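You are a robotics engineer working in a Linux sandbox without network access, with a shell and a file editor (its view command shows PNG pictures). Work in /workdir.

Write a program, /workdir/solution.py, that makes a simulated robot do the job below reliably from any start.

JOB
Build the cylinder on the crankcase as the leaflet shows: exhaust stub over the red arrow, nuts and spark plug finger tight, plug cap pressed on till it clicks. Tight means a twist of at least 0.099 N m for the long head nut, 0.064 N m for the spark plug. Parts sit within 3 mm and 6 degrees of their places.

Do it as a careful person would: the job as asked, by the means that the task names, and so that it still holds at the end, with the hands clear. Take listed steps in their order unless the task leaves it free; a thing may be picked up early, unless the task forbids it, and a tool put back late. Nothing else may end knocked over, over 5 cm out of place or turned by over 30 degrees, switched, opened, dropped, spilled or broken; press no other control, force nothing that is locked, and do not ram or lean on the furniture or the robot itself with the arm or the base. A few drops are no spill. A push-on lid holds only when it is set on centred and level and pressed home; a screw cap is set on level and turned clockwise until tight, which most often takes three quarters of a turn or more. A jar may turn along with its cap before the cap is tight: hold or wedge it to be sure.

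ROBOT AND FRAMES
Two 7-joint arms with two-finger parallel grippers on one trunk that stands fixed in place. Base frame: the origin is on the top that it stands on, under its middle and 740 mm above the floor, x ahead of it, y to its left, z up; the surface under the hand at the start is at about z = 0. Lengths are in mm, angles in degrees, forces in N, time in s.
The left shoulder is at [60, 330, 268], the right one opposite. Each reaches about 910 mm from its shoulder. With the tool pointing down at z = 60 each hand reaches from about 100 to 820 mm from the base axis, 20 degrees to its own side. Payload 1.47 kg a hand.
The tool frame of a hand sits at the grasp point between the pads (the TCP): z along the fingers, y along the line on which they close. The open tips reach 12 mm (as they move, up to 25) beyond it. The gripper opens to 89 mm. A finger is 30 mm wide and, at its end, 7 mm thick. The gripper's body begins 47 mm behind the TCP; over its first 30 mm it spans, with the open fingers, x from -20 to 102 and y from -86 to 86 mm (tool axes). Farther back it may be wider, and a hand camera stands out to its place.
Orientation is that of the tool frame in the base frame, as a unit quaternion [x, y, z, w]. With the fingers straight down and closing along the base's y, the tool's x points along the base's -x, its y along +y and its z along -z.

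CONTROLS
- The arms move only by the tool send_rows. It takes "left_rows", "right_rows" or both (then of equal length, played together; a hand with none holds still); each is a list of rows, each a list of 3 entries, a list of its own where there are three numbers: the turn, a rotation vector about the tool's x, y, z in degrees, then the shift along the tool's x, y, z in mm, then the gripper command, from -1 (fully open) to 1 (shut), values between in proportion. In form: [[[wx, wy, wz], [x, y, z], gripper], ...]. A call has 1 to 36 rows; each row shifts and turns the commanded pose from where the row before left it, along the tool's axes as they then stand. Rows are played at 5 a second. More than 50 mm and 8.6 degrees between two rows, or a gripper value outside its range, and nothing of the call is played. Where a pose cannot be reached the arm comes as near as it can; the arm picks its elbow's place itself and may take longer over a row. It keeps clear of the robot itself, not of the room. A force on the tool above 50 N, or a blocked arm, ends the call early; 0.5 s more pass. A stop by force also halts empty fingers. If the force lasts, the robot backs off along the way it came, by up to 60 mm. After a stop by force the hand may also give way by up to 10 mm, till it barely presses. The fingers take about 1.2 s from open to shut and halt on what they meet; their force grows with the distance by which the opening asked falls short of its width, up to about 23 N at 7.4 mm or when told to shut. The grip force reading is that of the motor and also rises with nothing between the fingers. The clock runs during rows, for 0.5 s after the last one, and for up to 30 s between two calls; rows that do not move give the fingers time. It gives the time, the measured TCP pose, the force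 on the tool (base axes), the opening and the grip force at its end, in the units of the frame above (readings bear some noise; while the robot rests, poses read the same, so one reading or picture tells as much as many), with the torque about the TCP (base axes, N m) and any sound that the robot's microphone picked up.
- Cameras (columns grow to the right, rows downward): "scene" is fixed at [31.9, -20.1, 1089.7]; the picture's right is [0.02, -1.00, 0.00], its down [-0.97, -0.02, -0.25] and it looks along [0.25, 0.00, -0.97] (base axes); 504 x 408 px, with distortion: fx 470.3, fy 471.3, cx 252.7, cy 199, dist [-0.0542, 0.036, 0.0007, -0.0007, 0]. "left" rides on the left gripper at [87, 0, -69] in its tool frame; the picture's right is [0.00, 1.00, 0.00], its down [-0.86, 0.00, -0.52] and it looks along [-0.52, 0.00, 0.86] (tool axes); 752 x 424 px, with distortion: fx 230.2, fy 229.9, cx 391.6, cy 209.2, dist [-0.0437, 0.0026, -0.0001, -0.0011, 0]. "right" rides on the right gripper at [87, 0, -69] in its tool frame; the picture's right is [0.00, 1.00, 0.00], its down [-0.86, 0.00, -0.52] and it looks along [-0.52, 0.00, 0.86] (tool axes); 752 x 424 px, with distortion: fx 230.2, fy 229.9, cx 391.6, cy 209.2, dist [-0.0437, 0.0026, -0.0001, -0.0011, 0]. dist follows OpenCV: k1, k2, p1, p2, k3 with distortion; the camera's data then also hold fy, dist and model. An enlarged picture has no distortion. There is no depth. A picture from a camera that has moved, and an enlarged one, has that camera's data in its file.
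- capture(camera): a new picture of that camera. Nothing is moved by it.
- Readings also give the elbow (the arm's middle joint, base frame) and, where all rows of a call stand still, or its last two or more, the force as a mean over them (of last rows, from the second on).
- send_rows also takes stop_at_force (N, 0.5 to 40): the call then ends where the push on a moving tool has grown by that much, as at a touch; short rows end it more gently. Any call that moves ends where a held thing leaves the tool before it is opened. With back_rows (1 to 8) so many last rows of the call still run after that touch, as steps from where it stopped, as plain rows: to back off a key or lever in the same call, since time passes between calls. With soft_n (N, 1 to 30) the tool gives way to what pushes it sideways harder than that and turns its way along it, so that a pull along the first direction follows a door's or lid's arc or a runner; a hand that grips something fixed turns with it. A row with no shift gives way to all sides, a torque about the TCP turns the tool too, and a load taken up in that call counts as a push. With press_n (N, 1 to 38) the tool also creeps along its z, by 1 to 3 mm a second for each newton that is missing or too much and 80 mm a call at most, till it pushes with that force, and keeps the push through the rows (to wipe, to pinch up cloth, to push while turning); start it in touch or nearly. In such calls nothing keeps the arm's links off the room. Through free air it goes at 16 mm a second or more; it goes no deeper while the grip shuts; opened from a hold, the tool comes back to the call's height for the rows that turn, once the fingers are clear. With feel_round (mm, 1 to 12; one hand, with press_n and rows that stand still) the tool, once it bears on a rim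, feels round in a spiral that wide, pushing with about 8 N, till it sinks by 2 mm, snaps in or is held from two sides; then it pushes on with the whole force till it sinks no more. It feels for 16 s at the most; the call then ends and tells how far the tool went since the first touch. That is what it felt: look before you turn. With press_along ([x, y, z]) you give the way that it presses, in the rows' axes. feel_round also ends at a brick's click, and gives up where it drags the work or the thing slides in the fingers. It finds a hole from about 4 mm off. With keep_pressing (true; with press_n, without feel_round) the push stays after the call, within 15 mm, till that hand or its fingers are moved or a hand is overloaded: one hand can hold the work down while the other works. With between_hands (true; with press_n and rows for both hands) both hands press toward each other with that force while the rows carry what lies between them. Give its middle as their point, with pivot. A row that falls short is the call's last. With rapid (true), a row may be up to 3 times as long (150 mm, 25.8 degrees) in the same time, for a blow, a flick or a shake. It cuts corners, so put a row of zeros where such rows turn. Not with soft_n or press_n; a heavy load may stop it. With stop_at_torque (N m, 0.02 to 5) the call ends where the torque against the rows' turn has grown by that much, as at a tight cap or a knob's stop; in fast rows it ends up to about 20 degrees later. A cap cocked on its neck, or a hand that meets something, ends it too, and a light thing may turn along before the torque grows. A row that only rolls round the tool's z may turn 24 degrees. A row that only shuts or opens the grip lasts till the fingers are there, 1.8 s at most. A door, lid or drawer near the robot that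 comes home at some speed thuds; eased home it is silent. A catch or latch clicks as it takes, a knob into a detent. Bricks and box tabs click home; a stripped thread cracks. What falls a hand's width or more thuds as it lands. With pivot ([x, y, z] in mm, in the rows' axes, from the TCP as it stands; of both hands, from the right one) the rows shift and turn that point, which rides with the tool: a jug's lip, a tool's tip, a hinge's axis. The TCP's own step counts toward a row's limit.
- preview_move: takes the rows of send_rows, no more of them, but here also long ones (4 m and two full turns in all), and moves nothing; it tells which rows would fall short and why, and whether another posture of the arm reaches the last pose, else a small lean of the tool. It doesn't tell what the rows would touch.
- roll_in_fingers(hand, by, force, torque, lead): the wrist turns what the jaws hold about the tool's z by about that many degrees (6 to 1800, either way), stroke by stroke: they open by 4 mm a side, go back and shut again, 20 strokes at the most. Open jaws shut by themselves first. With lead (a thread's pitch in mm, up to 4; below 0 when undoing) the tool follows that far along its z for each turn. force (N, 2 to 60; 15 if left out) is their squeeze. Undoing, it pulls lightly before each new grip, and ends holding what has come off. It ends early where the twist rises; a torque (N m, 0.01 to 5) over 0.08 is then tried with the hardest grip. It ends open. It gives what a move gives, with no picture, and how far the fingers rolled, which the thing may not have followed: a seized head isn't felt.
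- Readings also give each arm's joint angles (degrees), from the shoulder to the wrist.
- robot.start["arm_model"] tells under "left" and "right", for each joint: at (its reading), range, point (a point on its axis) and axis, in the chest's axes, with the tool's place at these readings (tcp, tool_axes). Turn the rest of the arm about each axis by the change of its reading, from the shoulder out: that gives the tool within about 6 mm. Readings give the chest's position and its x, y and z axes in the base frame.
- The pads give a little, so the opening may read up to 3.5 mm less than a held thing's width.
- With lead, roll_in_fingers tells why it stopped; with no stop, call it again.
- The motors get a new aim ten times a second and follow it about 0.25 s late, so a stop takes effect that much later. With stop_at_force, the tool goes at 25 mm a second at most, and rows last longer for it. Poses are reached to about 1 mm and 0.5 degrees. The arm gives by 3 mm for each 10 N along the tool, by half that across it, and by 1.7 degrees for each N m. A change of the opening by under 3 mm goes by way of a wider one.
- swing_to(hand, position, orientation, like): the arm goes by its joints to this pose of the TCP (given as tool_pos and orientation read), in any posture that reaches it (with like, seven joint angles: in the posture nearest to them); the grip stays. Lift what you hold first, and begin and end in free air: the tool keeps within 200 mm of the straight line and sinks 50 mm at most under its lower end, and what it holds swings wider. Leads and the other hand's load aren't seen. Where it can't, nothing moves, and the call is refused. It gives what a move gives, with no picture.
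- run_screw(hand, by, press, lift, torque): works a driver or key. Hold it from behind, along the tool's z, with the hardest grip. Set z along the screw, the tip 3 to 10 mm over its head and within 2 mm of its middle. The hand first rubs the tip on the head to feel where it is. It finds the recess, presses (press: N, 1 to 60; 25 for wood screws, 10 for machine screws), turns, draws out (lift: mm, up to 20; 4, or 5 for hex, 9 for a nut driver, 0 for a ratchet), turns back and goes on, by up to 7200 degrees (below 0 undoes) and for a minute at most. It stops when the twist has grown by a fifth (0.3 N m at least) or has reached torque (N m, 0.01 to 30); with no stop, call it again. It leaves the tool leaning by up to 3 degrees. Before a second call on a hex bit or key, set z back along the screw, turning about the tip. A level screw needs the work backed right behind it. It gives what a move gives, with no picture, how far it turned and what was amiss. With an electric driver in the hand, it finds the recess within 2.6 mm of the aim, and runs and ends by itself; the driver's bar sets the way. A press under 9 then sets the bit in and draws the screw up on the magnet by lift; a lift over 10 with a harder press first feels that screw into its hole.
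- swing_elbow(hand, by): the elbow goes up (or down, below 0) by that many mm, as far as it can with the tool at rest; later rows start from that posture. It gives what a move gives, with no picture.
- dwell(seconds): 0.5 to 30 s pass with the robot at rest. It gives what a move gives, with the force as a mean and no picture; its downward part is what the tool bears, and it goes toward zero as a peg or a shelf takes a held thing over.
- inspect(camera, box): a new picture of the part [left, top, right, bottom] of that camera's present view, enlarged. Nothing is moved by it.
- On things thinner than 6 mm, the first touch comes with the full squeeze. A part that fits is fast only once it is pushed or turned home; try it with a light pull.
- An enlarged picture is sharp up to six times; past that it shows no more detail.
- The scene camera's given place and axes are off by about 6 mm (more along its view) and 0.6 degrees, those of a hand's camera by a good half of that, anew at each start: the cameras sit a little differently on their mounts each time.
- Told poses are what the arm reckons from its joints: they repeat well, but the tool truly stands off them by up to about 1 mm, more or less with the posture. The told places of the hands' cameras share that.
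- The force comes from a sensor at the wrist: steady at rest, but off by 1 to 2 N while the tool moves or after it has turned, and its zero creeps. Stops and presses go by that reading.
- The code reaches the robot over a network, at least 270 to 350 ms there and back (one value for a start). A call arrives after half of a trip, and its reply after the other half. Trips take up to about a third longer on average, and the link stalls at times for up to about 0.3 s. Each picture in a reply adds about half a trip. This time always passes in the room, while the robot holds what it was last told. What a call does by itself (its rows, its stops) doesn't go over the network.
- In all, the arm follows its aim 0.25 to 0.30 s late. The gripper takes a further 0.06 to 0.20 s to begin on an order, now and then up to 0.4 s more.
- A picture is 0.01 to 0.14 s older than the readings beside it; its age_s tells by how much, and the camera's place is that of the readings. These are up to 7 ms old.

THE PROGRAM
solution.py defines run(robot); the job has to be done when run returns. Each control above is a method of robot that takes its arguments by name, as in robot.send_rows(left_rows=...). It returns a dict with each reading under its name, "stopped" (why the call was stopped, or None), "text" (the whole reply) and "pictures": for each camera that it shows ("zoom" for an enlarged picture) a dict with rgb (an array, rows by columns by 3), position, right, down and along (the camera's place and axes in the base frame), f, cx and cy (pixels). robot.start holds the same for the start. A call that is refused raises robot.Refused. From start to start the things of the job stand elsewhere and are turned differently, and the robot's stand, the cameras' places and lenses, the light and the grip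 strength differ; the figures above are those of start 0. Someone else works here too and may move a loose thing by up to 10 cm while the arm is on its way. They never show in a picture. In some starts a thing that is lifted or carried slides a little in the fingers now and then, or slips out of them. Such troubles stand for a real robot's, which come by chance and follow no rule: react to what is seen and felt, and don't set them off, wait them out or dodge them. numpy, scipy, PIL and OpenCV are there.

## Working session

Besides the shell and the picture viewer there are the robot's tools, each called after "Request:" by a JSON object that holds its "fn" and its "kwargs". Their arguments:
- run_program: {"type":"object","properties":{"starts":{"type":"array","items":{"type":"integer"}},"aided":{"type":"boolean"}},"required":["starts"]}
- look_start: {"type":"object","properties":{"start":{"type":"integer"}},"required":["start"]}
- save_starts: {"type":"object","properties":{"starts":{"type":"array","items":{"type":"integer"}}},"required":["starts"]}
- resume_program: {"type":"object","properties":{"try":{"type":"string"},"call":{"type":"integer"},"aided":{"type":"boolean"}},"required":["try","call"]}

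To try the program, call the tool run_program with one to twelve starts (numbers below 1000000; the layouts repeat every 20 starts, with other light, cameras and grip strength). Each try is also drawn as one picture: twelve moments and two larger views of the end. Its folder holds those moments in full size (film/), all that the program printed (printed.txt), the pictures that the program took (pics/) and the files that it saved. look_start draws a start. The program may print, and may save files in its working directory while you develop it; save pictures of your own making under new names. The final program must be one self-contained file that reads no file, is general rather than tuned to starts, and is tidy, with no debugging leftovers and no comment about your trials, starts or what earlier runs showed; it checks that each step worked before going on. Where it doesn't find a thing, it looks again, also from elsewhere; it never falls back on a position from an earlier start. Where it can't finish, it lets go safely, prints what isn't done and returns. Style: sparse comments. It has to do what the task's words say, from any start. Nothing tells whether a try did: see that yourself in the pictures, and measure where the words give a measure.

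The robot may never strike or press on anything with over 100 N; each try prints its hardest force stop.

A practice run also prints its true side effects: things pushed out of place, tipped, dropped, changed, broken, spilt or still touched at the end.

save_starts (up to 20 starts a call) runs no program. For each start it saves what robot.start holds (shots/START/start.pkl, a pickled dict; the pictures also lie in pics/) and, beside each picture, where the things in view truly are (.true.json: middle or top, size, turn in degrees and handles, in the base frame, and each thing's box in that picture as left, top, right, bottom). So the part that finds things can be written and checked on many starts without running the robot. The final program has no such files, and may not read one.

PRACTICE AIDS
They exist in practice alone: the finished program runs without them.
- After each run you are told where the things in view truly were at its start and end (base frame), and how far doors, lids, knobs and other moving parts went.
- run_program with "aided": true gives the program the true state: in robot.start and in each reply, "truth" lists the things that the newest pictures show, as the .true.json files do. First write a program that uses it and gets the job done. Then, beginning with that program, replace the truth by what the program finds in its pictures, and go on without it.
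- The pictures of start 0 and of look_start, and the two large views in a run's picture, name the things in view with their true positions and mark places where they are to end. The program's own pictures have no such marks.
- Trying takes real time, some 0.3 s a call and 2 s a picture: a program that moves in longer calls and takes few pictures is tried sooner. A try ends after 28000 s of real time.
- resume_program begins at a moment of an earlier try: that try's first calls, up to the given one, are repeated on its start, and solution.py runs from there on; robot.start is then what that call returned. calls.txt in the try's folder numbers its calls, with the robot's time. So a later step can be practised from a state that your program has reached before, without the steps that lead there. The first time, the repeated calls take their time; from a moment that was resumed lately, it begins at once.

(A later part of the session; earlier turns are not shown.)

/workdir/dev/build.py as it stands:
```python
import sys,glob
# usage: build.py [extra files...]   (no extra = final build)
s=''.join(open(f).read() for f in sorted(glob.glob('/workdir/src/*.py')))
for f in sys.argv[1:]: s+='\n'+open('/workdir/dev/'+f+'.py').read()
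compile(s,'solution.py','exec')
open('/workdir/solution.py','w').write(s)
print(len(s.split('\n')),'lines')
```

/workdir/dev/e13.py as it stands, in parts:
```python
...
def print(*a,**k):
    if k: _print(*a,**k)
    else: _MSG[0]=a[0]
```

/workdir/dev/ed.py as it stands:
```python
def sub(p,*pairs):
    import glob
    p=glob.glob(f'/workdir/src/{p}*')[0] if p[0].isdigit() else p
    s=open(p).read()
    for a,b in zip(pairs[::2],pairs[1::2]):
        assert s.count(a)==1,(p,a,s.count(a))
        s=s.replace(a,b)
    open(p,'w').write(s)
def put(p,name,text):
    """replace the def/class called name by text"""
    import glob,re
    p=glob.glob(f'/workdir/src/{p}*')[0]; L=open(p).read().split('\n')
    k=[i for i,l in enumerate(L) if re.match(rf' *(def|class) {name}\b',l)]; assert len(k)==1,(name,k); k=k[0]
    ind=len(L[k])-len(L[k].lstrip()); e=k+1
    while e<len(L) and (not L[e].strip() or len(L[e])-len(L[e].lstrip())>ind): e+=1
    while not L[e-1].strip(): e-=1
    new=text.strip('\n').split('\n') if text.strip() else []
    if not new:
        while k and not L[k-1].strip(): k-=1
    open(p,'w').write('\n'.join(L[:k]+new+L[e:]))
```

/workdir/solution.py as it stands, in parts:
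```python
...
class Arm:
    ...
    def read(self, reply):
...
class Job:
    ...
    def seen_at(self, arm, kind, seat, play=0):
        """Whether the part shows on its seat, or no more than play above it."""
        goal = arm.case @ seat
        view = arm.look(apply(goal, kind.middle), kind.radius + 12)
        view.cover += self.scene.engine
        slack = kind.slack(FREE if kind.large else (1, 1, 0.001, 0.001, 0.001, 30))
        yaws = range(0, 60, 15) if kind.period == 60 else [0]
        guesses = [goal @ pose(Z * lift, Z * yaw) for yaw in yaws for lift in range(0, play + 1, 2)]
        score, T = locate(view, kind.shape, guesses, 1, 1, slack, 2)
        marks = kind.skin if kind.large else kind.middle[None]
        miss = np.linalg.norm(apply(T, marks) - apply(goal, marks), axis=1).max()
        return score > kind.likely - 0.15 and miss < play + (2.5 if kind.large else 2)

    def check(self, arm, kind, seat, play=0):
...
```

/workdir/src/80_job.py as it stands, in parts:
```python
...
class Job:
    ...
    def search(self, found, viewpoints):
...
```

```bash
cd /workdir && cat > /tmp/chk.py <<'E'
import glob,re,collections
S=collections.defaultdict(list)
for d in sorted(glob.glob('/workdir/runs/03[2-5]_*')):
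    kind=None
    for l in open(d+'/out.txt'):
        m=re.search(r'== (.*) real',l)
        if m: kind=m.group(1).strip()
        m=re.search(r'check v\d+ (True|False) ([\d.]+) .*TRUE d\[(.*?)\]',l)
        if m:
            t=[float(x) for x in m.group(3).replace(',',' ').split()]
            good=max(map(abs,t))<2.5
            S[kind,good,m.group(1)].append((float(m.group(2)),d[-12:]))
for k in sorted(S,key=str):
    v=sorted(S[k]); print(k,len(v),[x for x in v[:3]],v[-1])
E
python3 /tmp/chk.py | cut -c1-220; grep -m2 "check v" runs/034_start335/out.txt
```

```text
('barrel', False, 'False') 9 [(0.06, '035_start350'), (0.07, '035_start341'), (0.07, '035_start350')] (0.13, '035_start350')
('barrel', True, 'True') 43 [(0.76, '034_start338'), (0.76, '035_start343'), (0.78, '033_start300')] (0.89, '033_start304')
('base gasket', False, 'False') 39 [(0.3, '035_start345'), (0.32, '035_start345'), (0.35, '035_start345')] (0.94, '032_start292')
('base gasket', False, 'True') 2 [(0.5, '035_start345'), (0.51, '035_start345')] (0.51, '035_start345')
('base gasket', True, 'True') 93 [(0.8, '034_start329'), (0.81, '034_start329'), (0.84, '032_start284')] (0.97, '035_start341')
('dowel', False, 'False') 8 [(0.15, '035_start345'), (0.16, '035_start345'), (0.19, '035_start345')] (0.28, '035_start345')
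('dowel', False, 'True') 2 [(0.33, '035_start345'), (0.57, '033_start304')] (0.57, '033_start304')
('dowel', True, 'False') 1 [(0.3, '035_start354')] (0.3, '035_start354')
('dowel', True, 'True') 93 [(0.34, '033_start304'), (0.38, '032_start288'), (0.38, '035_start358')] (0.84, '035_start346')
('head gasket', False, 'False') 3 [(0.13, '034_start335'), (0.14, '034_start335'), (0.21, '034_start335')] (0.21, '034_start335')
('head gasket', True, 'True') 42 [(0.86, '033_start316'), (0.87, '033_start306'), (0.87, '034_start325')] (0.99, '035_start359')
('head', False, 'False') 3 [(0.11, '035_start342'), (0.14, '035_start342'), (0.16, '035_start342')] (0.16, '035_start342')
('head', True, 'True') 41 [(0.71, '033_start306'), (0.72, '035_start354'), (0.76, '032_start286')] (0.9, '032_start285')
('nut', False, 'False') 7 [(0.12, '035_start346'), (0.15, '035_start346'), (0.18, '035_start346')] (0.83, '032_start286')
('nut', True, 'False') 7 [(0.0, '032_start289'), (0.0, '032_start289'), (0.0, '032_start294')] (0.47, '032_start286')
('nut', True, 'True') 310 [(0.51, '032_start288'), (0.52, '032_start282'), (0.54, '032_start286')] (1.0, '032_start294')
('plug cap', False, 'False') 3 [(0.13, '035_start343'), (0.13, '035_start343'), (0.17, '035_start343')] (0.17, '035_start343')
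('plug cap', True, 'True') 38 [(0.75, '032_start295'), (0.75, '033_start313'), (0.76, '033_start307')] (0.87, '033_start316')
('spark plug', False, 'False') 3 [(0.08, '035_start358'), (0.16, '035_start358'), (0.18, '035_start358')] (0.18, '035_start358')
('spark plug', False, 'True') 1 [(0.64, '035_start343')] (0.64, '035_start343')
('spark plug', True, 'True') 39 [(0.48, '032_start288'), (0.53, '033_start300'), (0.54, '033_start303')] (0.7, '035_start354')
('washer', False, 'False') 3 [(0.14, '035_start359'), (0.15, '035_start359'), (0.24, '035_start359')] (0.24, '035_start359')
('washer', True, 'True') 163 [(0.6, '032_start282'), (0.61, '035_start346'), (0.62, '032_start280')] (0.97, '032_start294')
[56 127s]  check v26 True 0.66 [-1.2  0.2  0. ] y-0 t0.0 TRUE d[-0.3 -0.6  0. ] y101 t0
[75 189s]  check v29 True 0.57 [-0.5 -0.6  0. ] y0 t0.0 TRUE d[0.3 0.8 0. ] y-10 t0
```

```bash
cd /workdir && python3 - <<'E'
exec(open('dev/ed.py').read())
sub('80',"""        return score > kind.likely - 0.15 and miss < play + (2.5 if kind.large else 2)
""","""        least, tolerance = (kind.likely, 2.5) if kind.large else (kind.likely - 0.15, 2)
        return score > least and miss < play + tolerance
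""")
E
diff -r src /tmp/src_034; python3 dev/build.py; grep -n "open(\|truth\|pickle\|import \|print(" solution.py; grep -n "#" solution.py; head -30 solution.py; cp -r src /tmp/src_036
```

```text
diff -r src/80_job.py /tmp/src_034/80_job.py
207,208c207
<         least, tolerance = (kind.likely, 2.5) if kind.large else (kind.likely - 0.15, 2)
<         return score > least and miss < play + tolerance
---
>         return score > kind.likely - 0.15 and miss < play + (2.5 if kind.large else 2)
1910 lines
2:from collections import namedtuple
3:from contextlib import suppress
4:from functools import cached_property, lru_cache
5:from itertools import product
7:import cv2
8:import numpy as np
9:from scipy.optimize import least_squares
10:from scipy.spatial.transform import Rotation
1884:                print(f'{trouble}; trying again')
1898:        print('The cylinder is built.')
1903:        print(f'Stopped: {trouble}. Not done: {", ".join(rest)}.')
1909:        print(f'The hand could not be drawn back: {trouble}.')
15:# Geometry. A pose is a 4 x 4 matrix; lengths are in mm, angles in degrees.
245:# The things of the job. The crankcase's frame lies on the table, its arrow pointing along -x.
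316:# Pictures, and fitting shapes to their edges.
573:# The arms.
837:# The kinds of parts: how each looks, is held and goes on.
984:# What is known of the work place.
1137:        # A shadow is dark too, but has no crisp rim.
1159:# Choosing grasps and ways.
1355:# The job.
1398:    # Looking.
1581:    # Taking and putting down.
1621:            # The tips reach farther as they shut, and have to scrape the surface when they get to the part.
1708:    # Fitting.
"""Builds the cylinder on the crankcase with two arms and their hand cameras."""
from collections import namedtuple
from contextlib import suppress
from functools import cached_property, lru_cache
from itertools import product

import cv2
import numpy as np
from scipy.optimize import least_squares
from scipy.spatial.transform import Rotation

X, Y, Z = np.eye(3)


# Geometry. A pose is a 4 x 4 matrix; lengths are in mm, angles in degrees.

def unit(v):
    v = np.asarray(v, float)
    return v / np.maximum(np.linalg.norm(v, axis=-1, keepdims=True), 1e-9)


def norm(v):
    return float(np.linalg.norm(v))


def wrap(angle, period=360):
    return (angle + period / 2) % period - period / 2


def ramp(value, none, full):
```

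```bash
cd /workdir && ls runs | sed 's/.*start//' | sort -n | uniq | tr '\n' ' '; cat dev/all.sh; timeout 500 python3 dev/mock.py 3 9 2>&1 | tail -5; python3 dev/build.py
```

```text
0 1 2 4 6 7 9 10 12 13 16 17 20 21 23 27 28 29 31 33 34 35 36 37 39 40 42 43 44 46 47 49 51 53 57 59 60 61 63 67 68 69 71 72 73 76 77 79 80 82 84 86 87 88 89 91 92 93 96 97 100 101 102 103 104 105 106 107 108 109 110 111 114 120 122 124 125 126 130 131 151 161 162 163 164 165 166 168 170 172 174 175 178 181 182 183 184 185 186 188 190 192 194 195 198 201 202 220 221 223 227 228 229 231 233 235 236 237 239 241 242 243 247 249 251 256 259 260 262 263 265 267 268 269 271 273 276 277 279 280 282 284 285 286 288 289 290 292 294 295 298 300 301 303 304 306 307 309 311 313 316 317 319 320 322 323 325 328 329 330 332 334 335 336 338 341 342 343 344 345 346 350 352 354 355 358 359 cd /workdir; (python3 dev/mock.py 0 1 2 3 4 5 6 7 8 9 > /tmp/m1.txt 2>&1 & python3 dev/mock.py 10 11 12 13 14 15 16 17 18 19 > /tmp/m2.txt 2>&1; wait; cat /tmp/m1.txt /tmp/m2.txt | sed 's/no hand can get at the/NOGRASP/g; s/wash://g; s/dowe:/d:/g; s/gask:/g:/g; s/nut:/n:/g')
3 sim 964 cpu 29 dowe:r8 dowe:r9 gask:l49 barr:l1 gask:l1 head:r16 wash:r5 wash:r4 wash:r10 wash:l13 nut:r6 nut:r0 nut:r4 nut:rstand30/26 nut:r3 plug:r0 cap:l18 []
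9 sim 1073 cpu 38 dowe:r12 dowe:r8 gask:r28 barr:r5 gask:l1 head:l10 wash:l0 wash:l3 wash:l10 wash:l22 nut:l20 nut:r0 nut:rstand50/25 nut:r4 nut:rstand50/35 nut:r0 plug:r38 cap:rshift35/81 cap:rstand24/4 cap:r0 []
1910 lines
```

Request:
{"fn": "run_program", "kwargs": {"starts": [360,361,362,363,364,365,366,367,368,369,370,371], "aided": false}}

```text
start 360: the program ran to its end; ended at 1405 s after 466 calls; force stops 0; side effects: none; picture: runs/036_start360/film.png
truly, at the start (base frame, mm): green base gasket middle [233.0, 295.0, 18.0], turned -90.0 degrees; black cylinder barrel middle [359.0, 160.0, 43.0], turned -90.0 degrees; copper head gasket middle [360.0, 295.0, 18.0], turned -90.0 degrees; cylinder head middle [233.0, 173.0, 22.0], turned 122.0 degrees; hollow dowel middle [150.0, 40.0, 7.0], turned -176.0 degrees; hollow dowel middle [363.0, 17.0, 17.0], turned -82.0 degrees; head washer middle [210.0, -140.0, 18.0], turned -90.0 degrees; head washer middle [210.0, -195.0, 18.0], turned -90.0 degrees; head washer middle [210.0, -250.0, 18.0], turned -90.0 degrees; head washer middle [210.0, -305.0, 18.0], turned -90.0 degrees; long head nut middle [142.0, -271.0, 7.0], turned 82.0 degrees; long head nut middle [307.0, -322.0, 20.0], turned 155.0 degrees; long head nut middle [457.0, -356.0, 7.0], turned 87.0 degrees; long head nut middle [413.0, -17.0, 20.0], turned 122.0 degrees; spark plug middle [138.0, -126.0, 32.0], turned 120.0 degrees; red plug cap middle [332.0, -173.0, 38.0], turned 31.0 degrees
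truly, at the end (base frame, mm): black cylinder barrel middle [242.0, -10.0, 106.0], turned -90.0 degrees; copper head gasket middle [250.0, -10.0, 140.0], turned 180.0 degrees; cylinder head middle [250.0, -11.0, 152.0], turned 90.0 degrees; hollow dowel middle [220.0, 19.0, 72.0], turned -67.0 degrees; head washer middle [220.0, 19.0, 165.0], turned -75.0 degrees; head washer middle [279.0, 19.0, 165.0], turned -75.0 degrees; head washer middle [221.0, -39.0, 165.0], turned -75.0 degrees; long head nut middle [279.0, 19.0, 176.0], turned 122.0 degrees; long head nut middle [279.0, -39.0, 176.0], turned -103.0 degrees; long head nut middle [221.0, -40.0, 176.0], turned -95.0 degrees; long head nut middle [221.0, 18.0, 176.0], turned -165.0 degrees; spark plug middle [250.0, -11.0, 173.0], turned 139.0 degrees; red plug cap middle [250.0, -11.0, 196.0], turned 31.0 degrees; crankcase stand middle [250.0, -10.0, 93.0], turned -90.0 degrees; cylinder parts board middle [295.0, -10.0, 12.0], turned -90.0 degrees; cylinder leaflet middle [570.0, -61.0, 133.0], turned -91.0 degrees
The cylinder is built.

start 361: the program ran to its end; ended at 1288 s after 412 calls; force stops 0; side effects: none; picture: runs/036_start361/film.png
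truly, at the start (base frame, mm): green base gasket middle [283.0, 245.0, 18.0], turned -90.0 degrees; black cylinder barrel middle [441.0, 55.0, 43.0], turned 90.0 degrees; copper head gasket middle [410.0, 245.0, 18.0], turned -90.0 degrees; cylinder head middle [201.0, 124.0, 21.0], turned 117.0 degrees; hollow dowel middle [261.0, -423.0, 17.0], turned -162.0 degrees; hollow dowel middle [346.0, -235.0, 17.0], turned -34.0 degrees; head washer middle [260.0, -190.0, 18.0], turned -90.0 degrees; head washer middle [260.0, -245.0, 18.0], turned -90.0 degrees; head washer middle [260.0, -300.0, 18.0], turned -90.0 degrees; head washer middle [260.0, -355.0, 18.0], turned -90.0 degrees; long head nut middle [290.0, -255.0, 20.0], turned 167.0 degrees; long head nut middle [437.0, -243.0, 20.0], turned 124.0 degrees; long head nut middle [302.0, -165.0, 20.0], turned -81.0 degrees; long head nut middle [222.0, -204.0, 20.0], turned 114.0 degrees; spark plug middle [501.0, -301.0, 32.0], turned 160.0 degrees; red plug cap middle [453.0, -131.0, 38.0], turned 8.0 degrees
truly, at the end (base frame, mm): green base gasket middle [299.0, -59.0, 73.0], turned -91.0 degrees; black cylinder barrel middle [292.0, -59.0, 106.0], turned -91.0 degrees; copper head gasket middle [300.0, -59.0, 140.0], turned -89.0 degrees; cylinder head middle [299.0, -59.0, 152.0], turned 90.0 degrees; hollow dowel middle [328.0, -88.0, 72.0], turned -79.0 degrees; hollow dowel middle [271.0, -30.0, 72.0], turned 3.0 degrees; head washer middle [271.0, -30.0, 165.0], turned -75.0 degrees; head washer middle [329.0, -88.0, 165.0], turned -71.0 degrees; head washer middle [329.0, -30.0, 165.0], turned -75.0 degrees; head washer middle [271.0, -88.0, 165.0], turned -75.0 degrees; long head nut middle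 [329.0, -30.0, 176.0], turned -94.0 degrees; long head nut middle [271.0, -88.0, 176.0], turned -97.0 degrees; long head nut middle [271.0, -30.0, 176.0], turned 5.0 degrees; long head nut middle [329.0, -88.0, 176.0], turned -95.0 degrees; spark plug middle [299.0, -59.0, 173.0], turned -147.0 degrees; red plug cap middle [299.0, -59.0, 196.0], turned 22.0 degrees
The cylinder is built.

start 362: the program ran to its end; ended at 1382 s after 455 calls; force stops 0; side effects: none; picture: runs/036_start362/film.png
truly, at the start (base frame, mm): green base gasket middle [283.0, 295.0, 18.0], turned -90.0 degrees; black cylinder barrel middle [409.0, 160.0, 43.0], turned -90.0 degrees; copper head gasket middle [410.0, 295.0, 18.0], turned -90.0 degrees; cylinder head middle [237.0, 174.0, 22.0], turned 131.0 degrees; hollow dowel middle [224.0, -338.0, 17.0], turned -136.0 degrees; hollow dowel middle [273.0, -103.0, 17.0], turned -151.0 degrees; head washer middle [260.0, -140.0, 18.0], turned -90.0 degrees; head washer middle [260.0, -195.0, 18.0], turned -90.0 degrees; head washer middle [260.0, -250.0, 18.0], turned -90.0 degrees; head washer middle [260.0, -305.0, 18.0], turned -90.0 degrees; long head nut middle [356.0, -187.0, 20.0], turned 125.0 degrees; long head nut middle [473.0, -233.0, 20.0], turned 65.0 degrees; long head nut middle [177.0, -336.0, 10.0], turned 8.0 degrees; long head nut middle [163.0, -154.0, 10.0], turned -73.0 degrees; spark plug middle [413.0, -88.0, 42.0], turned 57.0 degrees; red plug cap middle [241.0, -382.0, 38.0], turned -178.0 degrees
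truly, at the end (base frame, mm): green base gasket middle [301.0, -11.0, 73.0], turned -91.0 degrees; black cylinder barrel middle [294.0, -11.0, 106.0], turned -89.0 degrees; copper head gasket middle [301.0, -10.0, 140.0], turned -180.0 degrees; cylinder head middle [302.0, -11.0, 152.0], turned 90.0 degrees; hollow dowel middle [330.0, -40.0, 72.0], turned -62.0 degrees; hollow dowel middle [272.0, 18.0, 72.0], turned -162.0 degrees; head washer middle [272.0, 19.0, 165.0], turned -76.0 degrees; head washer middle [330.0, -39.0, 165.0], turned -76.0 degrees; head washer middle [329.0, 19.0, 165.0], turned -76.0 degrees; head washer middle [272.0, -39.0, 165.0], turned -74.0 degrees; long head nut middle [330.0, -40.0, 176.0], turned -172.0 degrees; long head nut middle [330.0, 18.0, 176.0], turned -156.0 degrees; long head nut middle [272.0, -40.0, 176.0], turned 144.0 degrees; long head nut middle [272.0, 18.0, 176.0], turned 47.0 degrees; spark plug middle [302.0, -11.0, 173.0], turned 75.0 degrees; red plug cap middle [302.0, -11.0, 196.0], turned -120.0 degrees
the fingers missed the dowel; trying again
The cylinder is built.

start 363: the program ran to its end; ended at 1322 s after 415 calls; force stops 0; side effects: none; picture: runs/036_start363/film.png
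truly, at the start (base frame, mm): green base gasket middle [283.0, 395.0, 18.0], turned -90.0 degrees; black cylinder barrel middle [409.0, 260.0, 43.0], turned -90.0 degrees; copper head gasket middle [410.0, 395.0, 18.0], turned -90.0 degrees; cylinder head middle [201.0, 249.0, 21.0], turned -115.0 degrees; hollow dowel middle [359.0, -11.0, 17.0], turned 50.0 degrees; hollow dowel middle [299.0, -144.0, 17.0], turned -46.0 degrees; head washer middle [260.0, -40.0, 18.0], turned -90.0 degrees; head washer middle [260.0, -95.0, 18.0], turned -90.0 degrees; head washer middle [260.0, -150.0, 18.0], turned -90.0 degrees; head washer middle [260.0, -205.0, 18.0], turned -90.0 degrees; long head nut middle [338.0, -269.0, 20.0], turned -109.0 degrees; long head nut middle [180.0, 164.0, 10.0], turned 56.0 degrees; long head nut middle [470.0, 67.0, 20.0], turned -131.0 degrees; long head nut middle [402.0, -319.0, 7.0], turned 76.0 degrees; spark plug middle [213.0, -66.0, 42.0], turned -105.0 degrees; red plug cap middle [290.0, -263.0, 38.0], turned -79.0 degrees
truly, at the end (base frame, mm): green base gasket middle [302.0, 87.0, 73.0], turned -180.0 degrees; black cylinder barrel middle [294.0, 88.0, 106.0], turned -91.0 degrees; copper head gasket middle [301.0, 88.0, 140.0], turned 180.0 degrees; cylinder head middle [302.0, 87.0, 152.0], turned -90.0 degrees; hollow dowel middle [331.0, 59.0, 72.0], turned 38.0 degrees; hollow dowel middle [273.0, 117.0, 72.0], turned -34.0 degrees; head washer middle [273.0, 116.0, 165.0], turned -75.0 degrees; head washer middle [331.0, 58.0, 165.0], turned -91.0 degrees; head washer middle [331.0, 117.0, 165.0], turned -75.0 degrees; head washer middle [273.0, 59.0, 165.0], turned -75.0 degrees; long head nut middle [331.0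, 117.0, 176.0], turned 23.0 degrees; long head nut middle [273.0, 117.0, 176.0], turned 121.0 degrees; long head nut middle [331.0, 59.0, 176.0], turned -31.0 degrees; long head nut middle [273.0, 59.0, 176.0], turned 70.0 degrees; spark plug middle [302.0, 87.0, 173.0], turned -112.0 degrees; red plug cap middle [302.0, 87.0, 197.0], turned -48.0 degrees
The cylinder is built.

start 364: the program ran to its end; ended at 1393 s after 430 calls; force stops 0; side effects: none; picture: runs/036_start364/film.png
truly, at the start (base frame, mm): green base gasket middle [283.0, 395.0, 18.0], turned -90.0 degrees; black cylinder barrel middle [409.0, 276.0, 43.0], turned 47.0 degrees; copper head gasket middle [410.0, 395.0, 18.0], turned -90.0 degrees; cylinder head middle [248.0, 275.0, 22.0], turned -100.0 degrees; hollow dowel middle [351.0, -136.0, 17.0], turned -59.0 degrees; hollow dowel middle [172.0, -22.0, 7.0], turned -8.0 degrees; head washer middle [260.0, -40.0, 18.0], turned -90.0 degrees; head washer middle [260.0, -95.0, 18.0], turned -90.0 degrees; head washer middle [260.0, -150.0, 18.0], turned -90.0 degrees; head washer middle [260.0, -205.0, 18.0], turned -90.0 degrees; long head nut middle [437.0, 132.0, 20.0], turned -112.0 degrees; long head nut middle [382.0, -33.0, 20.0], turned 76.0 degrees; long head nut middle [381.0, -192.0, 20.0], turned 28.0 degrees; long head nut middle [432.0, -17.0, 20.0], turned 104.0 degrees; spark plug middle [419.0, -98.0, 42.0], turned -147.0 degrees; red plug cap middle [424.0, -273.0, 38.0], turned -168.0 degrees
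truly, at the end (base frame, mm): green base gasket middle [299.0, 89.0, 73.0], turned -180.0 degrees; black cylinder barrel middle [291.0, 90.0, 106.0], turned -90.0 degrees; copper head gasket middle [299.0, 90.0, 140.0], turned -180.0 degrees; cylinder head middle [300.0, 90.0, 152.0], turned -90.0 degrees; hollow dowel middle [270.0, 119.0, 72.0], turned -27.0 degrees; hollow dowel middle [328.0, 61.0, 72.0], turned -33.0 degrees; head washer middle [270.0, 118.0, 165.0], turned -77.0 degrees; head washer middle [327.0, 61.0, 165.0], turned -45.0 degrees; head washer middle [328.0, 118.0, 165.0], turned -68.0 degrees; head washer middle [270.0, 60.0, 165.0], turned -85.0 degrees; long head nut middle [328.0, 61.0, 176.0], turned -43.0 degrees; long head nut middle [270.0, 119.0, 176.0], turned 150.0 degrees; long head nut middle [270.0, 61.0, 176.0], turned 98.0 degrees; long head nut middle [328.0, 119.0, 176.0], turned -169.0 degrees; spark plug middle [300.0, 90.0, 173.0], turned -132.0 degrees; red plug cap middle [300.0, 90.0, 196.0], turned -122.0 degrees
the dowel would not go on; trying again
the right arm stopped in row 5 (right hand): the held thing left the tool; the commanded pose is now the measured one; trying again
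The cylinder is built.

start 365: the program ran to its end; ended at 1445 s after 443 calls; force stops 0; side effects: none; picture: runs/036_start365/film.png
truly, at the start (base frame, mm): green base gasket middle [233.0, 295.0, 18.0], turned -90.0 degrees; black cylinder barrel middle [351.0, 176.0, 43.0], turned 103.0 degrees; copper head gasket middle [360.0, 295.0, 18.0], turned -90.0 degrees; cylinder head middle [204.0, 182.0, 22.0], turned 71.0 degrees; hollow dowel middle [408.0, -34.0, 17.0], turned 9.0 degrees; hollow dowel middle [144.0, -163.0, 7.0], turned -71.0 degrees; head washer middle [210.0, -140.0, 18.0], turned -90.0 degrees; head washer middle [210.0, -195.0, 18.0], turned -90.0 degrees; head washer middle [210.0, -250.0, 18.0], turned -90.0 degrees; head washer middle [210.0, -305.0, 18.0], turned -90.0 degrees; long head nut middle [274.0, -248.0, 20.0], turned -114.0 degrees; long head nut middle [229.0, -399.0, 20.0], turned 123.0 degrees; long head nut middle [304.0, -200.0, 20.0], turned 174.0 degrees; long head nut middle [342.0, 12.0, 20.0], turned -179.0 degrees; spark plug middle [117.0, -199.0, 32.0], turned 99.0 degrees; red plug cap middle [425.0, -295.0, 38.0], turned -11.0 degrees
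truly, at the end (base frame, mm): green base gasket middle [249.0, -10.0, 73.0], turned -90.0 degrees; black cylinder barrel middle [242.0, -10.0, 106.0], turned -90.0 degrees; copper head gasket middle [250.0, -9.0, 140.0], turned -180.0 degrees; cylinder head middle [249.0, -10.0, 152.0], turned 90.0 degrees; hollow dowel middle [221.0, 19.0, 72.0], turned 29.0 degrees; head washer middle [221.0, 20.0, 165.0], turned -75.0 degrees; head washer middle [279.0, -38.0, 165.0], turned -75.0 degrees; head washer middle [279.0, 20.0, 165.0], turned -75.0 degrees; head washer middle [221.0, -39.0, 165.0], turned -74.0 degrees; long head nut middle [279.0, 19.0, 176.0], turned -21.0 degrees; long head nut middle [221.0, -39.0, 176.0], turned -97.0 degrees; long head nut middle [279.0, -39.0, 176.0], turned -131.0 degrees; long head nut middle [221.0, 19.0, 176.0], turned -105.0 degrees; spark plug middle [249.0, -10.0, 173.0], turned 94.0 degrees; red plug cap middle [249.0, -10.0, 196.0], turned 49.0 degrees; cylinder leaflet middle [568.0, -26.0, 133.0], turned -87.0 degrees
The cylinder is built.

start 366: the program ran to its end; ended at 1276 s after 391 calls; force stops 0; side effects: none; picture: runs/036_start366/film.png
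truly, at the start (base frame, mm): green base gasket middle [283.0, 345.0, 18.0], turned -90.0 degrees; black cylinder barrel middle [433.0, 58.0, 43.0], turned -178.0 degrees; copper head gasket middle [410.0, 345.0, 18.0], turned -90.0 degrees; cylinder head middle [203.0, 192.0, 21.0], turned -61.0 degrees; hollow dowel middle [164.0, -206.0, 7.0], turned -4.0 degrees; hollow dowel middle [179.0, 30.0, 7.0], turned -66.0 degrees; head washer middle [260.0, -90.0, 18.0], turned -90.0 degrees; head washer middle [260.0, -145.0, 18.0], turned -90.0 degrees; head washer middle [260.0, -200.0, 18.0], turned -90.0 degrees; head washer middle [260.0, -255.0, 18.0], turned -90.0 degrees; long head nut middle [223.0, -221.0, 20.0], turned 165.0 degrees; long head nut middle [392.0, -311.0, 20.0], turned 84.0 degrees; long head nut middle [334.0, -264.0, 20.0], turned -177.0 degrees; long head nut middle [435.0, -274.0, 20.0], turned -110.0 degrees; spark plug middle [451.0, -83.0, 42.0], turned -67.0 degrees; red plug cap middle [464.0, -165.0, 38.0], turned -61.0 degrees
truly, at the end (base frame, mm): green base gasket middle [299.0, 42.0, 73.0], turned -90.0 degrees; black cylinder barrel middle [292.0, 41.0, 106.0], turned -90.0 degrees; copper head gasket middle [300.0, 41.0, 140.0], turned -180.0 degrees; cylinder head middle [299.0, 41.0, 152.0], turned -91.0 degrees; hollow dowel middle [271.0, 70.0, 72.0], turned 24.0 degrees; hollow dowel middle [328.0, 12.0, 72.0], turned -63.0 degrees; head washer middle [271.0, 70.0, 165.0], turned -81.0 degrees; head washer middle [328.0, 12.0, 165.0], turned -78.0 degrees; head washer middle [328.0, 70.0, 165.0], turned -62.0 degrees; head washer middle [271.0, 12.0, 165.0], turned -136.0 degrees; long head nut middle [271.0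, 70.0, 176.0], turned -71.0 degrees; long head nut middle [271.0, 12.0, 176.0], turned -141.0 degrees; long head nut middle [329.0, 12.0, 176.0], turned -43.0 degrees; long head nut middle [329.0, 70.0, 176.0], turned 26.0 degrees; spark plug middle [299.0, 41.0, 173.0], turned -97.0 degrees; red plug cap middle [299.0, 41.0, 196.0], turned -31.0 degrees
The cylinder is built.

start 367: the program ran to its end; ended at 1410 s after 467 calls; force stops 0; side effects: none; picture: runs/036_start367/film.png
truly, at the start (base frame, mm): green base gasket middle [283.0, 345.0, 18.0], turned -90.0 degrees; black cylinder barrel middle [409.0, 210.0, 43.0], turned -90.0 degrees; copper head gasket middle [410.0, 345.0, 18.0], turned -90.0 degrees; cylinder head middle [251.0, 217.0, 22.0], turned 177.0 degrees; hollow dowel middle [378.0, -153.0, 17.0], turned 55.0 degrees; hollow dowel middle [172.0, -140.0, 7.0], turned -74.0 degrees; head washer middle [260.0, -90.0, 18.0], turned -90.0 degrees; head washer middle [260.0, -145.0, 18.0], turned -90.0 degrees; head washer middle [260.0, -200.0, 18.0], turned -90.0 degrees; head washer middle [260.0, -255.0, 18.0], turned -90.0 degrees; long head nut middle [297.0, -187.0, 20.0], turned 141.0 degrees; long head nut middle [353.0, -241.0, 20.0], turned 90.0 degrees; long head nut middle [412.0, 26.0, 20.0], turned 95.0 degrees; long head nut middle [262.0, -374.0, 7.0], turned -5.0 degrees; spark plug middle [150.0, -109.0, 9.0], turned -1.0 degrees; red plug cap middle [457.0, -321.0, 38.0], turned 6.0 degrees
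truly, at the end (base frame, mm): green base gasket middle [299.0, 41.0, 73.0], turned -90.0 degrees; black cylinder barrel middle [291.0, 41.0, 106.0], turned -90.0 degrees; copper head gasket middle [300.0, 41.0, 140.0], turned 180.0 degrees; cylinder head middle [299.0, 41.0, 152.0], turned -90.0 degrees; hollow dowel middle [270.0, 70.0, 72.0], turned 77.0 degrees; hollow dowel middle [328.0, 12.0, 72.0], turned -44.0 degrees; head washer middle [270.0, 70.0, 165.0], turned -76.0 degrees; head washer middle [328.0, 12.0, 165.0], turned -72.0 degrees; head washer middle [329.0, 70.0, 165.0], turned -61.0 degrees; head washer middle [271.0, 13.0, 165.0], turned -76.0 degrees; long head nut middle [328.0, 12.0, 176.0], turned -90.0 degrees; long head nut middle [328.0, 70.0, 176.0], turned -154.0 degrees; long head nut middle [270.0, 70.0, 176.0], turned 178.0 degrees; long head nut middle [270.0, 12.0, 176.0], turned -140.0 degrees; spark plug middle [299.0, 41.0, 173.0], turned 65.0 degrees; red plug cap middle [299.0, 41.0, 196.0], turned 66.0 degrees
The cylinder is built.

start 368: the program ran to its end; ended at 1352 s after 432 calls; force stops 0; side effects: none; picture: runs/036_start368/film.png
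truly, at the start (base frame, mm): green base gasket middle [233.0, 295.0, 18.0], turned -90.0 degrees; black cylinder barrel middle [359.0, 160.0, 43.0], turned -90.0 degrees; copper head gasket middle [360.0, 295.0, 18.0], turned -90.0 degrees; cylinder head middle [199.0, 182.0, 22.0], turned 69.0 degrees; hollow dowel middle [130.0, -126.0, 7.0], turned -21.0 degrees; hollow dowel middle [444.0, 59.0, 7.0], turned -173.0 degrees; head washer middle [210.0, -140.0, 18.0], turned -90.0 degrees; head washer middle [210.0, -195.0, 18.0], turned -90.0 degrees; head washer middle [210.0, -250.0, 18.0], turned -90.0 degrees; head washer middle [210.0, -305.0, 18.0], turned -90.0 degrees; long head nut middle [124.0, 7.0, 10.0], turned 168.0 degrees; long head nut middle [273.0, -415.0, 10.0], turned -22.0 degrees; long head nut middle [330.0, -182.0, 20.0], turned 92.0 degrees; long head nut middle [428.0, -46.0, 20.0], turned 48.0 degrees; spark plug middle [381.0, 16.0, 42.0], turned 50.0 degrees; red plug cap middle [305.0, -117.0, 38.0], turned -178.0 degrees
truly, at the end (base frame, mm): green base gasket middle [253.0, -10.0, 73.0], turned -89.0 degrees; black cylinder barrel middle [245.0, -10.0, 106.0], turned -89.0 degrees; copper head gasket middle [252.0, -9.0, 140.0], turned 180.0 degrees; cylinder head middle [253.0, -9.0, 152.0], turned 90.0 degrees; hollow dowel middle [282.0, -39.0, 72.0], turned 86.0 degrees; head washer middle [223.0, 19.0, 165.0], turned -75.0 degrees; head washer middle [281.0, -39.0, 165.0], turned -75.0 degrees; head washer middle [281.0, 19.0, 165.0], turned -74.0 degrees; head washer middle [224.0, -39.0, 165.0], turned -75.0 degrees; long head nut middle [223.0, 19.0, 176.0], turned -119.0 degrees; long head nut middle [223.0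, -39.0, 176.0], turned 161.0 degrees; long head nut middle [281.0, 19.0, 176.0], turned -158.0 degrees; long head nut middle [281.0, -39.0, 176.0], turned 154.0 degrees; spark plug middle [253.0, -9.0, 173.0], turned 61.0 degrees; red plug cap middle [253.0, -9.0, 196.0], turned -164.0 degrees; crankcase stand middle [252.0, -10.0, 93.0], turned -90.0 degrees
The cylinder is built.

start 369: the program ran to its end; ended at 1600 s after 577 calls; force stops 0; side effects: none; picture: runs/036_start369/film.png
truly, at the start (base frame, mm): green base gasket middle [283.0, 345.0, 18.0], turned -90.0 degrees; black cylinder barrel middle [437.0, 187.0, 43.0], turned -76.0 degrees; copper head gasket middle [410.0, 345.0, 18.0], turned -90.0 degrees; cylinder head middle [275.0, 210.0, 22.0], turned -90.0 degrees; hollow dowel middle [162.0, -61.0, 7.0], turned 28.0 degrees; hollow dowel middle [169.0, 117.0, 7.0], turned 162.0 degrees; head washer middle [260.0, -90.0, 18.0], turned -90.0 degrees; head washer middle [260.0, -145.0, 18.0], turned -90.0 degrees; head washer middle [260.0, -200.0, 18.0], turned -90.0 degrees; head washer middle [260.0, -255.0, 18.0], turned -90.0 degrees; long head nut middle [421.0, -332.0, 20.0], turned 100.0 degrees; long head nut middle [504.0, -168.0, 7.0], turned -91.0 degrees; long head nut middle [179.0, -248.0, 10.0], turned -99.0 degrees; long head nut middle [501.0, -110.0, 7.0], turned -86.0 degrees; spark plug middle [302.0, -305.0, 42.0], turned -23.0 degrees; red plug cap middle [287.0, -381.0, 10.0], turned -3.0 degrees
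truly, at the end (base frame, mm): green base gasket middle [300.0, 40.0, 73.0], turned -90.0 degrees; black cylinder barrel middle [293.0, 41.0, 106.0], turned -90.0 degrees; copper head gasket middle [301.0, 41.0, 140.0], turned 180.0 degrees; cylinder head middle [301.0, 41.0, 152.0], turned -90.0 degrees; head washer middle [271.0, 70.0, 165.0], turned -75.0 degrees; head washer middle [329.0, 12.0, 165.0], turned -97.0 degrees; head washer middle [330.0, 70.0, 165.0], turned -60.0 degrees; head washer middle [272.0, 12.0, 165.0], turned -75.0 degrees; long head nut middle [329.0, 12.0, 176.0], turned -91.0 degrees; long head nut middle [271.0, 12.0, 176.0], turned -3.0 degrees; long head nut middle [271.0, 70.0, 176.0], turned 1.0 degrees; long head nut middle [329.0, 70.0, 176.0], turned -111.0 degrees; spark plug middle [301.0, 41.0, 173.0], turned 3.0 degrees; red plug cap middle [301.0, 41.0, 196.0], turned -72.0 degrees; crankcase stand middle [300.0, 41.0, 93.0], turned -90.0 degrees; cylinder parts board middle [345.0, 40.0, 12.0], turned -90.0 degrees
the left arm stopped in row 9 (left hand): the held thing left the tool; the commanded pose is now the measured one; trying again
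the left arm stopped in row 9 (left hand): the held thing left the tool; the commanded pose is now the measured one; trying again
the nut slipped from the fingers; trying again
The cylinder is built.

start 370: the program ran to its end; ended at 1202 s after 387 calls; force stops 0; side effects: none; picture: runs/036_start370/film.png
truly, at the start (base frame, mm): green base gasket middle [283.0, 345.0, 18.0], turned -90.0 degrees; black cylinder barrel middle [403.0, 190.0, 43.0], turned 21.0 degrees; copper head gasket middle [410.0, 345.0, 18.0], turned -90.0 degrees; cylinder head middle [273.0, 180.0, 22.0], turned 91.0 degrees; hollow dowel middle [196.0, -101.0, 7.0], turned -35.0 degrees; hollow dowel middle [470.0, -130.0, 17.0], turned 1.0 degrees; head washer middle [260.0, -90.0, 18.0], turned -90.0 degrees; head washer middle [260.0, -145.0, 18.0], turned -90.0 degrees; head washer middle [260.0, -200.0, 18.0], turned -90.0 degrees; head washer middle [260.0, -255.0, 18.0], turned -90.0 degrees; long head nut middle [338.0, -287.0, 20.0], turned 164.0 degrees; long head nut middle [403.0, -131.0, 20.0], turned 167.0 degrees; long head nut middle [438.0, -227.0, 20.0], turned 92.0 degrees; long head nut middle [187.0, -248.0, 10.0], turned 126.0 degrees; spark plug middle [428.0, 45.0, 42.0], turned -128.0 degrees; red plug cap middle [200.0, -287.0, 28.0], turned 45.0 degrees
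truly, at the end (base frame, mm): green base gasket middle [300.0, 42.0, 73.0], turned -90.0 degrees; black cylinder barrel middle [292.0, 42.0, 106.0], turned -90.0 degrees; copper head gasket middle [299.0, 42.0, 140.0], turned -180.0 degrees; cylinder head middle [300.0, 42.0, 152.0], turned 90.0 degrees; hollow dowel middle [329.0, 13.0, 72.0], turned -47.0 degrees; hollow dowel middle [271.0, 71.0, 72.0], turned -26.0 degrees; head washer middle [271.0, 70.0, 165.0], turned -75.0 degrees; head washer middle [329.0, 13.0, 165.0], turned -75.0 degrees; head washer middle [329.0, 71.0, 165.0], turned -60.0 degrees; head washer middle [271.0, 13.0, 165.0], turned -75.0 degrees; long head nut middle [271.0, 13.0, 176.0], turned -66.0 degrees; long head nut middle [271.0, 71.0, 176.0], turned -103.0 degrees; long head nut middle [329.0, 13.0, 176.0], turned -161.0 degrees; long head nut middle [329.0, 71.0, 176.0], turned -133.0 degrees; spark plug middle [300.0, 42.0, 173.0], turned -118.0 degrees; red plug cap middle [300.0, 42.0, 196.0], turned 76.0 degrees
The cylinder is built.

start 371: the program ran to its end; ended at 1530 s after 467 calls; force stops 0; side effects: none; picture: runs/036_start371/film.png
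truly, at the start (base frame, mm): green base gasket middle [283.0, 345.0, 18.0], turned -90.0 degrees; black cylinder barrel middle [442.0, 191.0, 43.0], turned -12.0 degrees; copper head gasket middle [410.0, 345.0, 18.0], turned -90.0 degrees; cylinder head middle [196.0, 221.0, 20.0], turned 164.0 degrees; hollow dowel middle [322.0, -92.0, 17.0], turned 162.0 degrees; hollow dowel middle [292.0, -292.0, 17.0], turned 8.0 degrees; head washer middle [260.0, -90.0, 18.0], turned -90.0 degrees; head washer middle [260.0, -145.0, 18.0], turned -90.0 degrees; head washer middle [260.0, -200.0, 18.0], turned -90.0 degrees; head washer middle [260.0, -255.0, 18.0], turned -90.0 degrees; long head nut middle [242.0, 138.0, 20.0], turned -38.0 degrees; long head nut middle [442.0, 53.0, 20.0], turned -49.0 degrees; long head nut middle [489.0, -295.0, 10.0], turned -62.0 degrees; long head nut middle [198.0, -146.0, 7.0], turned -46.0 degrees; spark plug middle [223.0, -279.0, 42.0], turned -40.0 degrees; red plug cap middle [222.0, -218.0, 38.0], turned -160.0 degrees
truly, at the end (base frame, mm): green base gasket middle [300.0, 37.0, 73.0], turned -90.0 degrees; black cylinder barrel middle [293.0, 37.0, 106.0], turned -90.0 degrees; copper head gasket middle [300.0, 37.0, 140.0], turned -180.0 degrees; cylinder head middle [300.0, 36.0, 152.0], turned -90.0 degrees; hollow dowel middle [271.0, 66.0, 72.0], turned -158.0 degrees; hollow dowel middle [329.0, 8.0, 72.0], turned 23.0 degrees; head washer middle [271.0, 66.0, 165.0], turned -75.0 degrees; head washer middle [329.0, 8.0, 165.0], turned -75.0 degrees; head washer middle [329.0, 66.0, 165.0], turned -61.0 degrees; head washer middle [270.0, 8.0, 165.0], turned -76.0 degrees; long head nut middle [271.0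, 66.0, 176.0], turned 45.0 degrees; long head nut middle [329.0, 8.0, 176.0], turned 48.0 degrees; long head nut middle [329.0, 66.0, 176.0], turned 70.0 degrees; long head nut middle [271.0, 8.0, 176.0], turned -155.0 degrees; spark plug middle [300.0, 36.0, 173.0], turned -14.0 degrees; red plug cap middle [300.0, 36.0, 196.0], turned -129.0 degrees
the fingers missed the dowel; trying again
The cylinder is built.
```

View /workdir/runs/036_start360/film.png

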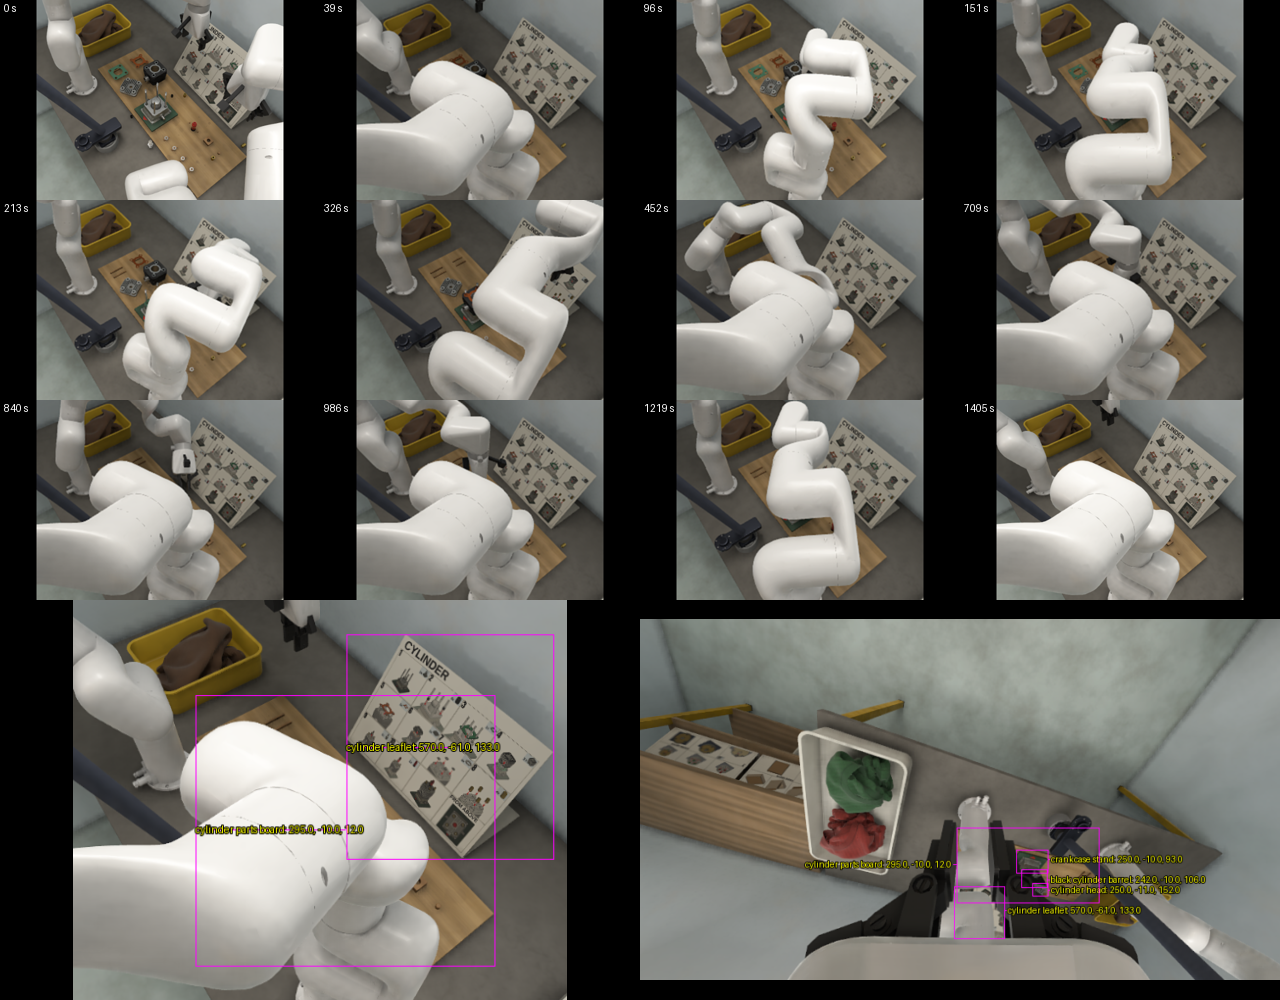

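```bash
cd /workdir; ls runs/036_start360 runs/036_start360/film; ls runs/036_start360/pics | tr '\n' ' ' | cut -c1-2500; cat dev/m.py; awk '{print $1,$4}' runs/036_start360/calls.txt | grep -n "roll" | head -20
```

```text
runs/036_start360:
calls.txt
film
film.png
pics
printed.txt
solution.py

runs/036_start360/film:
00_0s.png
01_39s.png
02_96s.png
03_151s.png
04_213s.png
05_326s.png
06_452s.png
07_709s.png
08_840s.png
09_986s.png
10_1219s.png
11_1405s.png
000_left.json 000_left.png 000_right.json 000_right.png 000_scene.json 000_scene.png 007_zoom.json 007_zoom.png 010_zoom.json 010_zoom.png 012_zoom.json 012_zoom.png 015_zoom.json 015_zoom.png 018_zoom.json 018_zoom.png 019_zoom.json 019_zoom.png 020_zoom.json 020_zoom.png 021_zoom.json 021_zoom.png 022_zoom.json 022_zoom.png 023_zoom.json 023_zoom.png 025_zoom.json 025_zoom.png 033_zoom.json 033_zoom.png 036_zoom.json 036_zoom.png 038_zoom.json 038_zoom.png 041_zoom.json 041_zoom.png 044_zoom.json 044_zoom.png 045_zoom.json 045_zoom.png 046_zoom.json 046_zoom.png 047_zoom.json 047_zoom.png 048_zoom.json 048_zoom.png 049_zoom.json 049_zoom.png 052_zoom.json 052_zoom.png 060_zoom.json 060_zoom.png 068_zoom.json 068_zoom.png 071_zoom.json 071_zoom.png 073_zoom.json 073_zoom.png 082_zoom.json 082_zoom.png 092_zoom.json 092_zoom.png 095_zoom.json 095_zoom.png 103_zoom.json 103_zoom.png 110_zoom.json 110_zoom.png 126_zoom.json 126_zoom.png 127_zoom.json 127_zoom.png 134_zoom.json 134_zoom.png 141_zoom.json 141_zoom.png 146_zoom.json 146_zoom.png 155_zoom.json 155_zoom.png 162_zoom.json 162_zoom.png 168_zoom.json 168_zoom.png 176_zoom.json 176_zoom.png 183_zoom.json 183_zoom.png 188_zoom.json 188_zoom.png 196_zoom.json 196_zoom.png 204_zoom.json 204_zoom.png 211_zoom.json 211_zoom.png 213_zoom.json 213_zoom.png 220_zoom.json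 220_zoom.png 226_zoom.json 226_zoom.png 228_zoom.json 228_zoom.png 235_zoom.json 235_zoom.png 241_zoom.json 241_zoom.png 244_zoom.json 244_zoom.png 250_zoom.json 250_zoom.png 257_zoom.json 257_zoom.png 258_zoom.json 258_zoom.png 260_zoom.json 260_zoom.png 266_zoom.json 266_zoom.png 291_zoom.json 291_zoom.png 293_zoom.json 293_zoom.png 294_zoom.json 294_zoom.png 296_zoom.json 296_zoom.png 302_zoom.json 302_zoom.png 326_zoom.json 326_zoom.png 328_zoom.json 328_zoom.png 329_zoom.json 329_zoom.png 336_zoom.json 336_zoom.png 341_zoom.json 341_zoom.png 366_zoom.json 366_zoom.png 372_zoom.json 372_zoom.png 396_zoom.json 396_zoom.png 398_zoom.json 398_zoom.png 399_zoom.json 399_zoom.png 411_zoom.json 411_zoom.png 415_zoom.json 415_zoom.png 442_zoom.json 442_zoom.png 448_zoom.json 448_zoom.png 471_zoom.json 471_zoom.png 473_zoom.json 473_zoom.png 481_zoom.json 481_zoom.png 487_zoom.json 487_zoom.png 508_zoom.json 508_zoom.png 510_zoom.json 510_zoom.png 512_zoom.json 512_zoom.png 519_zoom.json 519_zoom.png 525_zoom.json 525_zoom.png 
import sys, cv2, numpy as np, os
# usage: m.py out cols scale files...
out,cols,sc=sys.argv[1],int(sys.argv[2]),float(sys.argv[3])
ims=[]
for f in sys.argv[4:]:
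    im=cv2.imread(f)
    if im is None: print('missing',f); continue
    im=cv2.resize(im,None,fx=sc,fy=sc,interpolation=cv2.INTER_AREA if sc<1 else cv2.INTER_CUBIC)
    cv2.putText(im,os.path.basename(f)[:-4],(3,14),0,0.5,(0,255,255),1)
    ims.append(im)
H=max(i.shape[0] for i in ims); W=max(i.shape[1] for i in ims)
rows=(len(ims)+cols-1)//cols
M=np.zeros((rows*H,cols*W,3),np.uint8)
for k,i in enumerate(ims): M[k//cols*H:k//cols*H+i.shape[0],k%cols*W:k%cols*W+i.shape[1]]=i
cv2.imwrite('/workdir/view/'+out+'.png',M)
242:242 roll_in_fingers
243:243 roll_in_fingers
274:274 roll_in_fingers
275:275 roll_in_fingers
339:339 roll_in_fingers
340:340 roll_in_fingers
411:411 roll_in_fingers
412:412 roll_in_fingers
445:445 roll_in_fingers
446:446 roll_in_fingers
```

```bash
cd /workdir/runs/036_start360/pics && python3 /workdir/dev/m.py chk360 4 0.45 068_zoom.png 092_zoom.png 126_zoom.png 127_zoom.png 146_zoom.png 168_zoom.png 188_zoom.png 257_zoom.png 291_zoom.png 293_zoom.png 326_zoom.png 328_zoom.png 396_zoom.png 398_zoom.png 471_zoom.png 473_zoom.png 508_zoom.png 510_zoom.png 525_zoom.png 399_zoom.png
```

```text
(no output)
```

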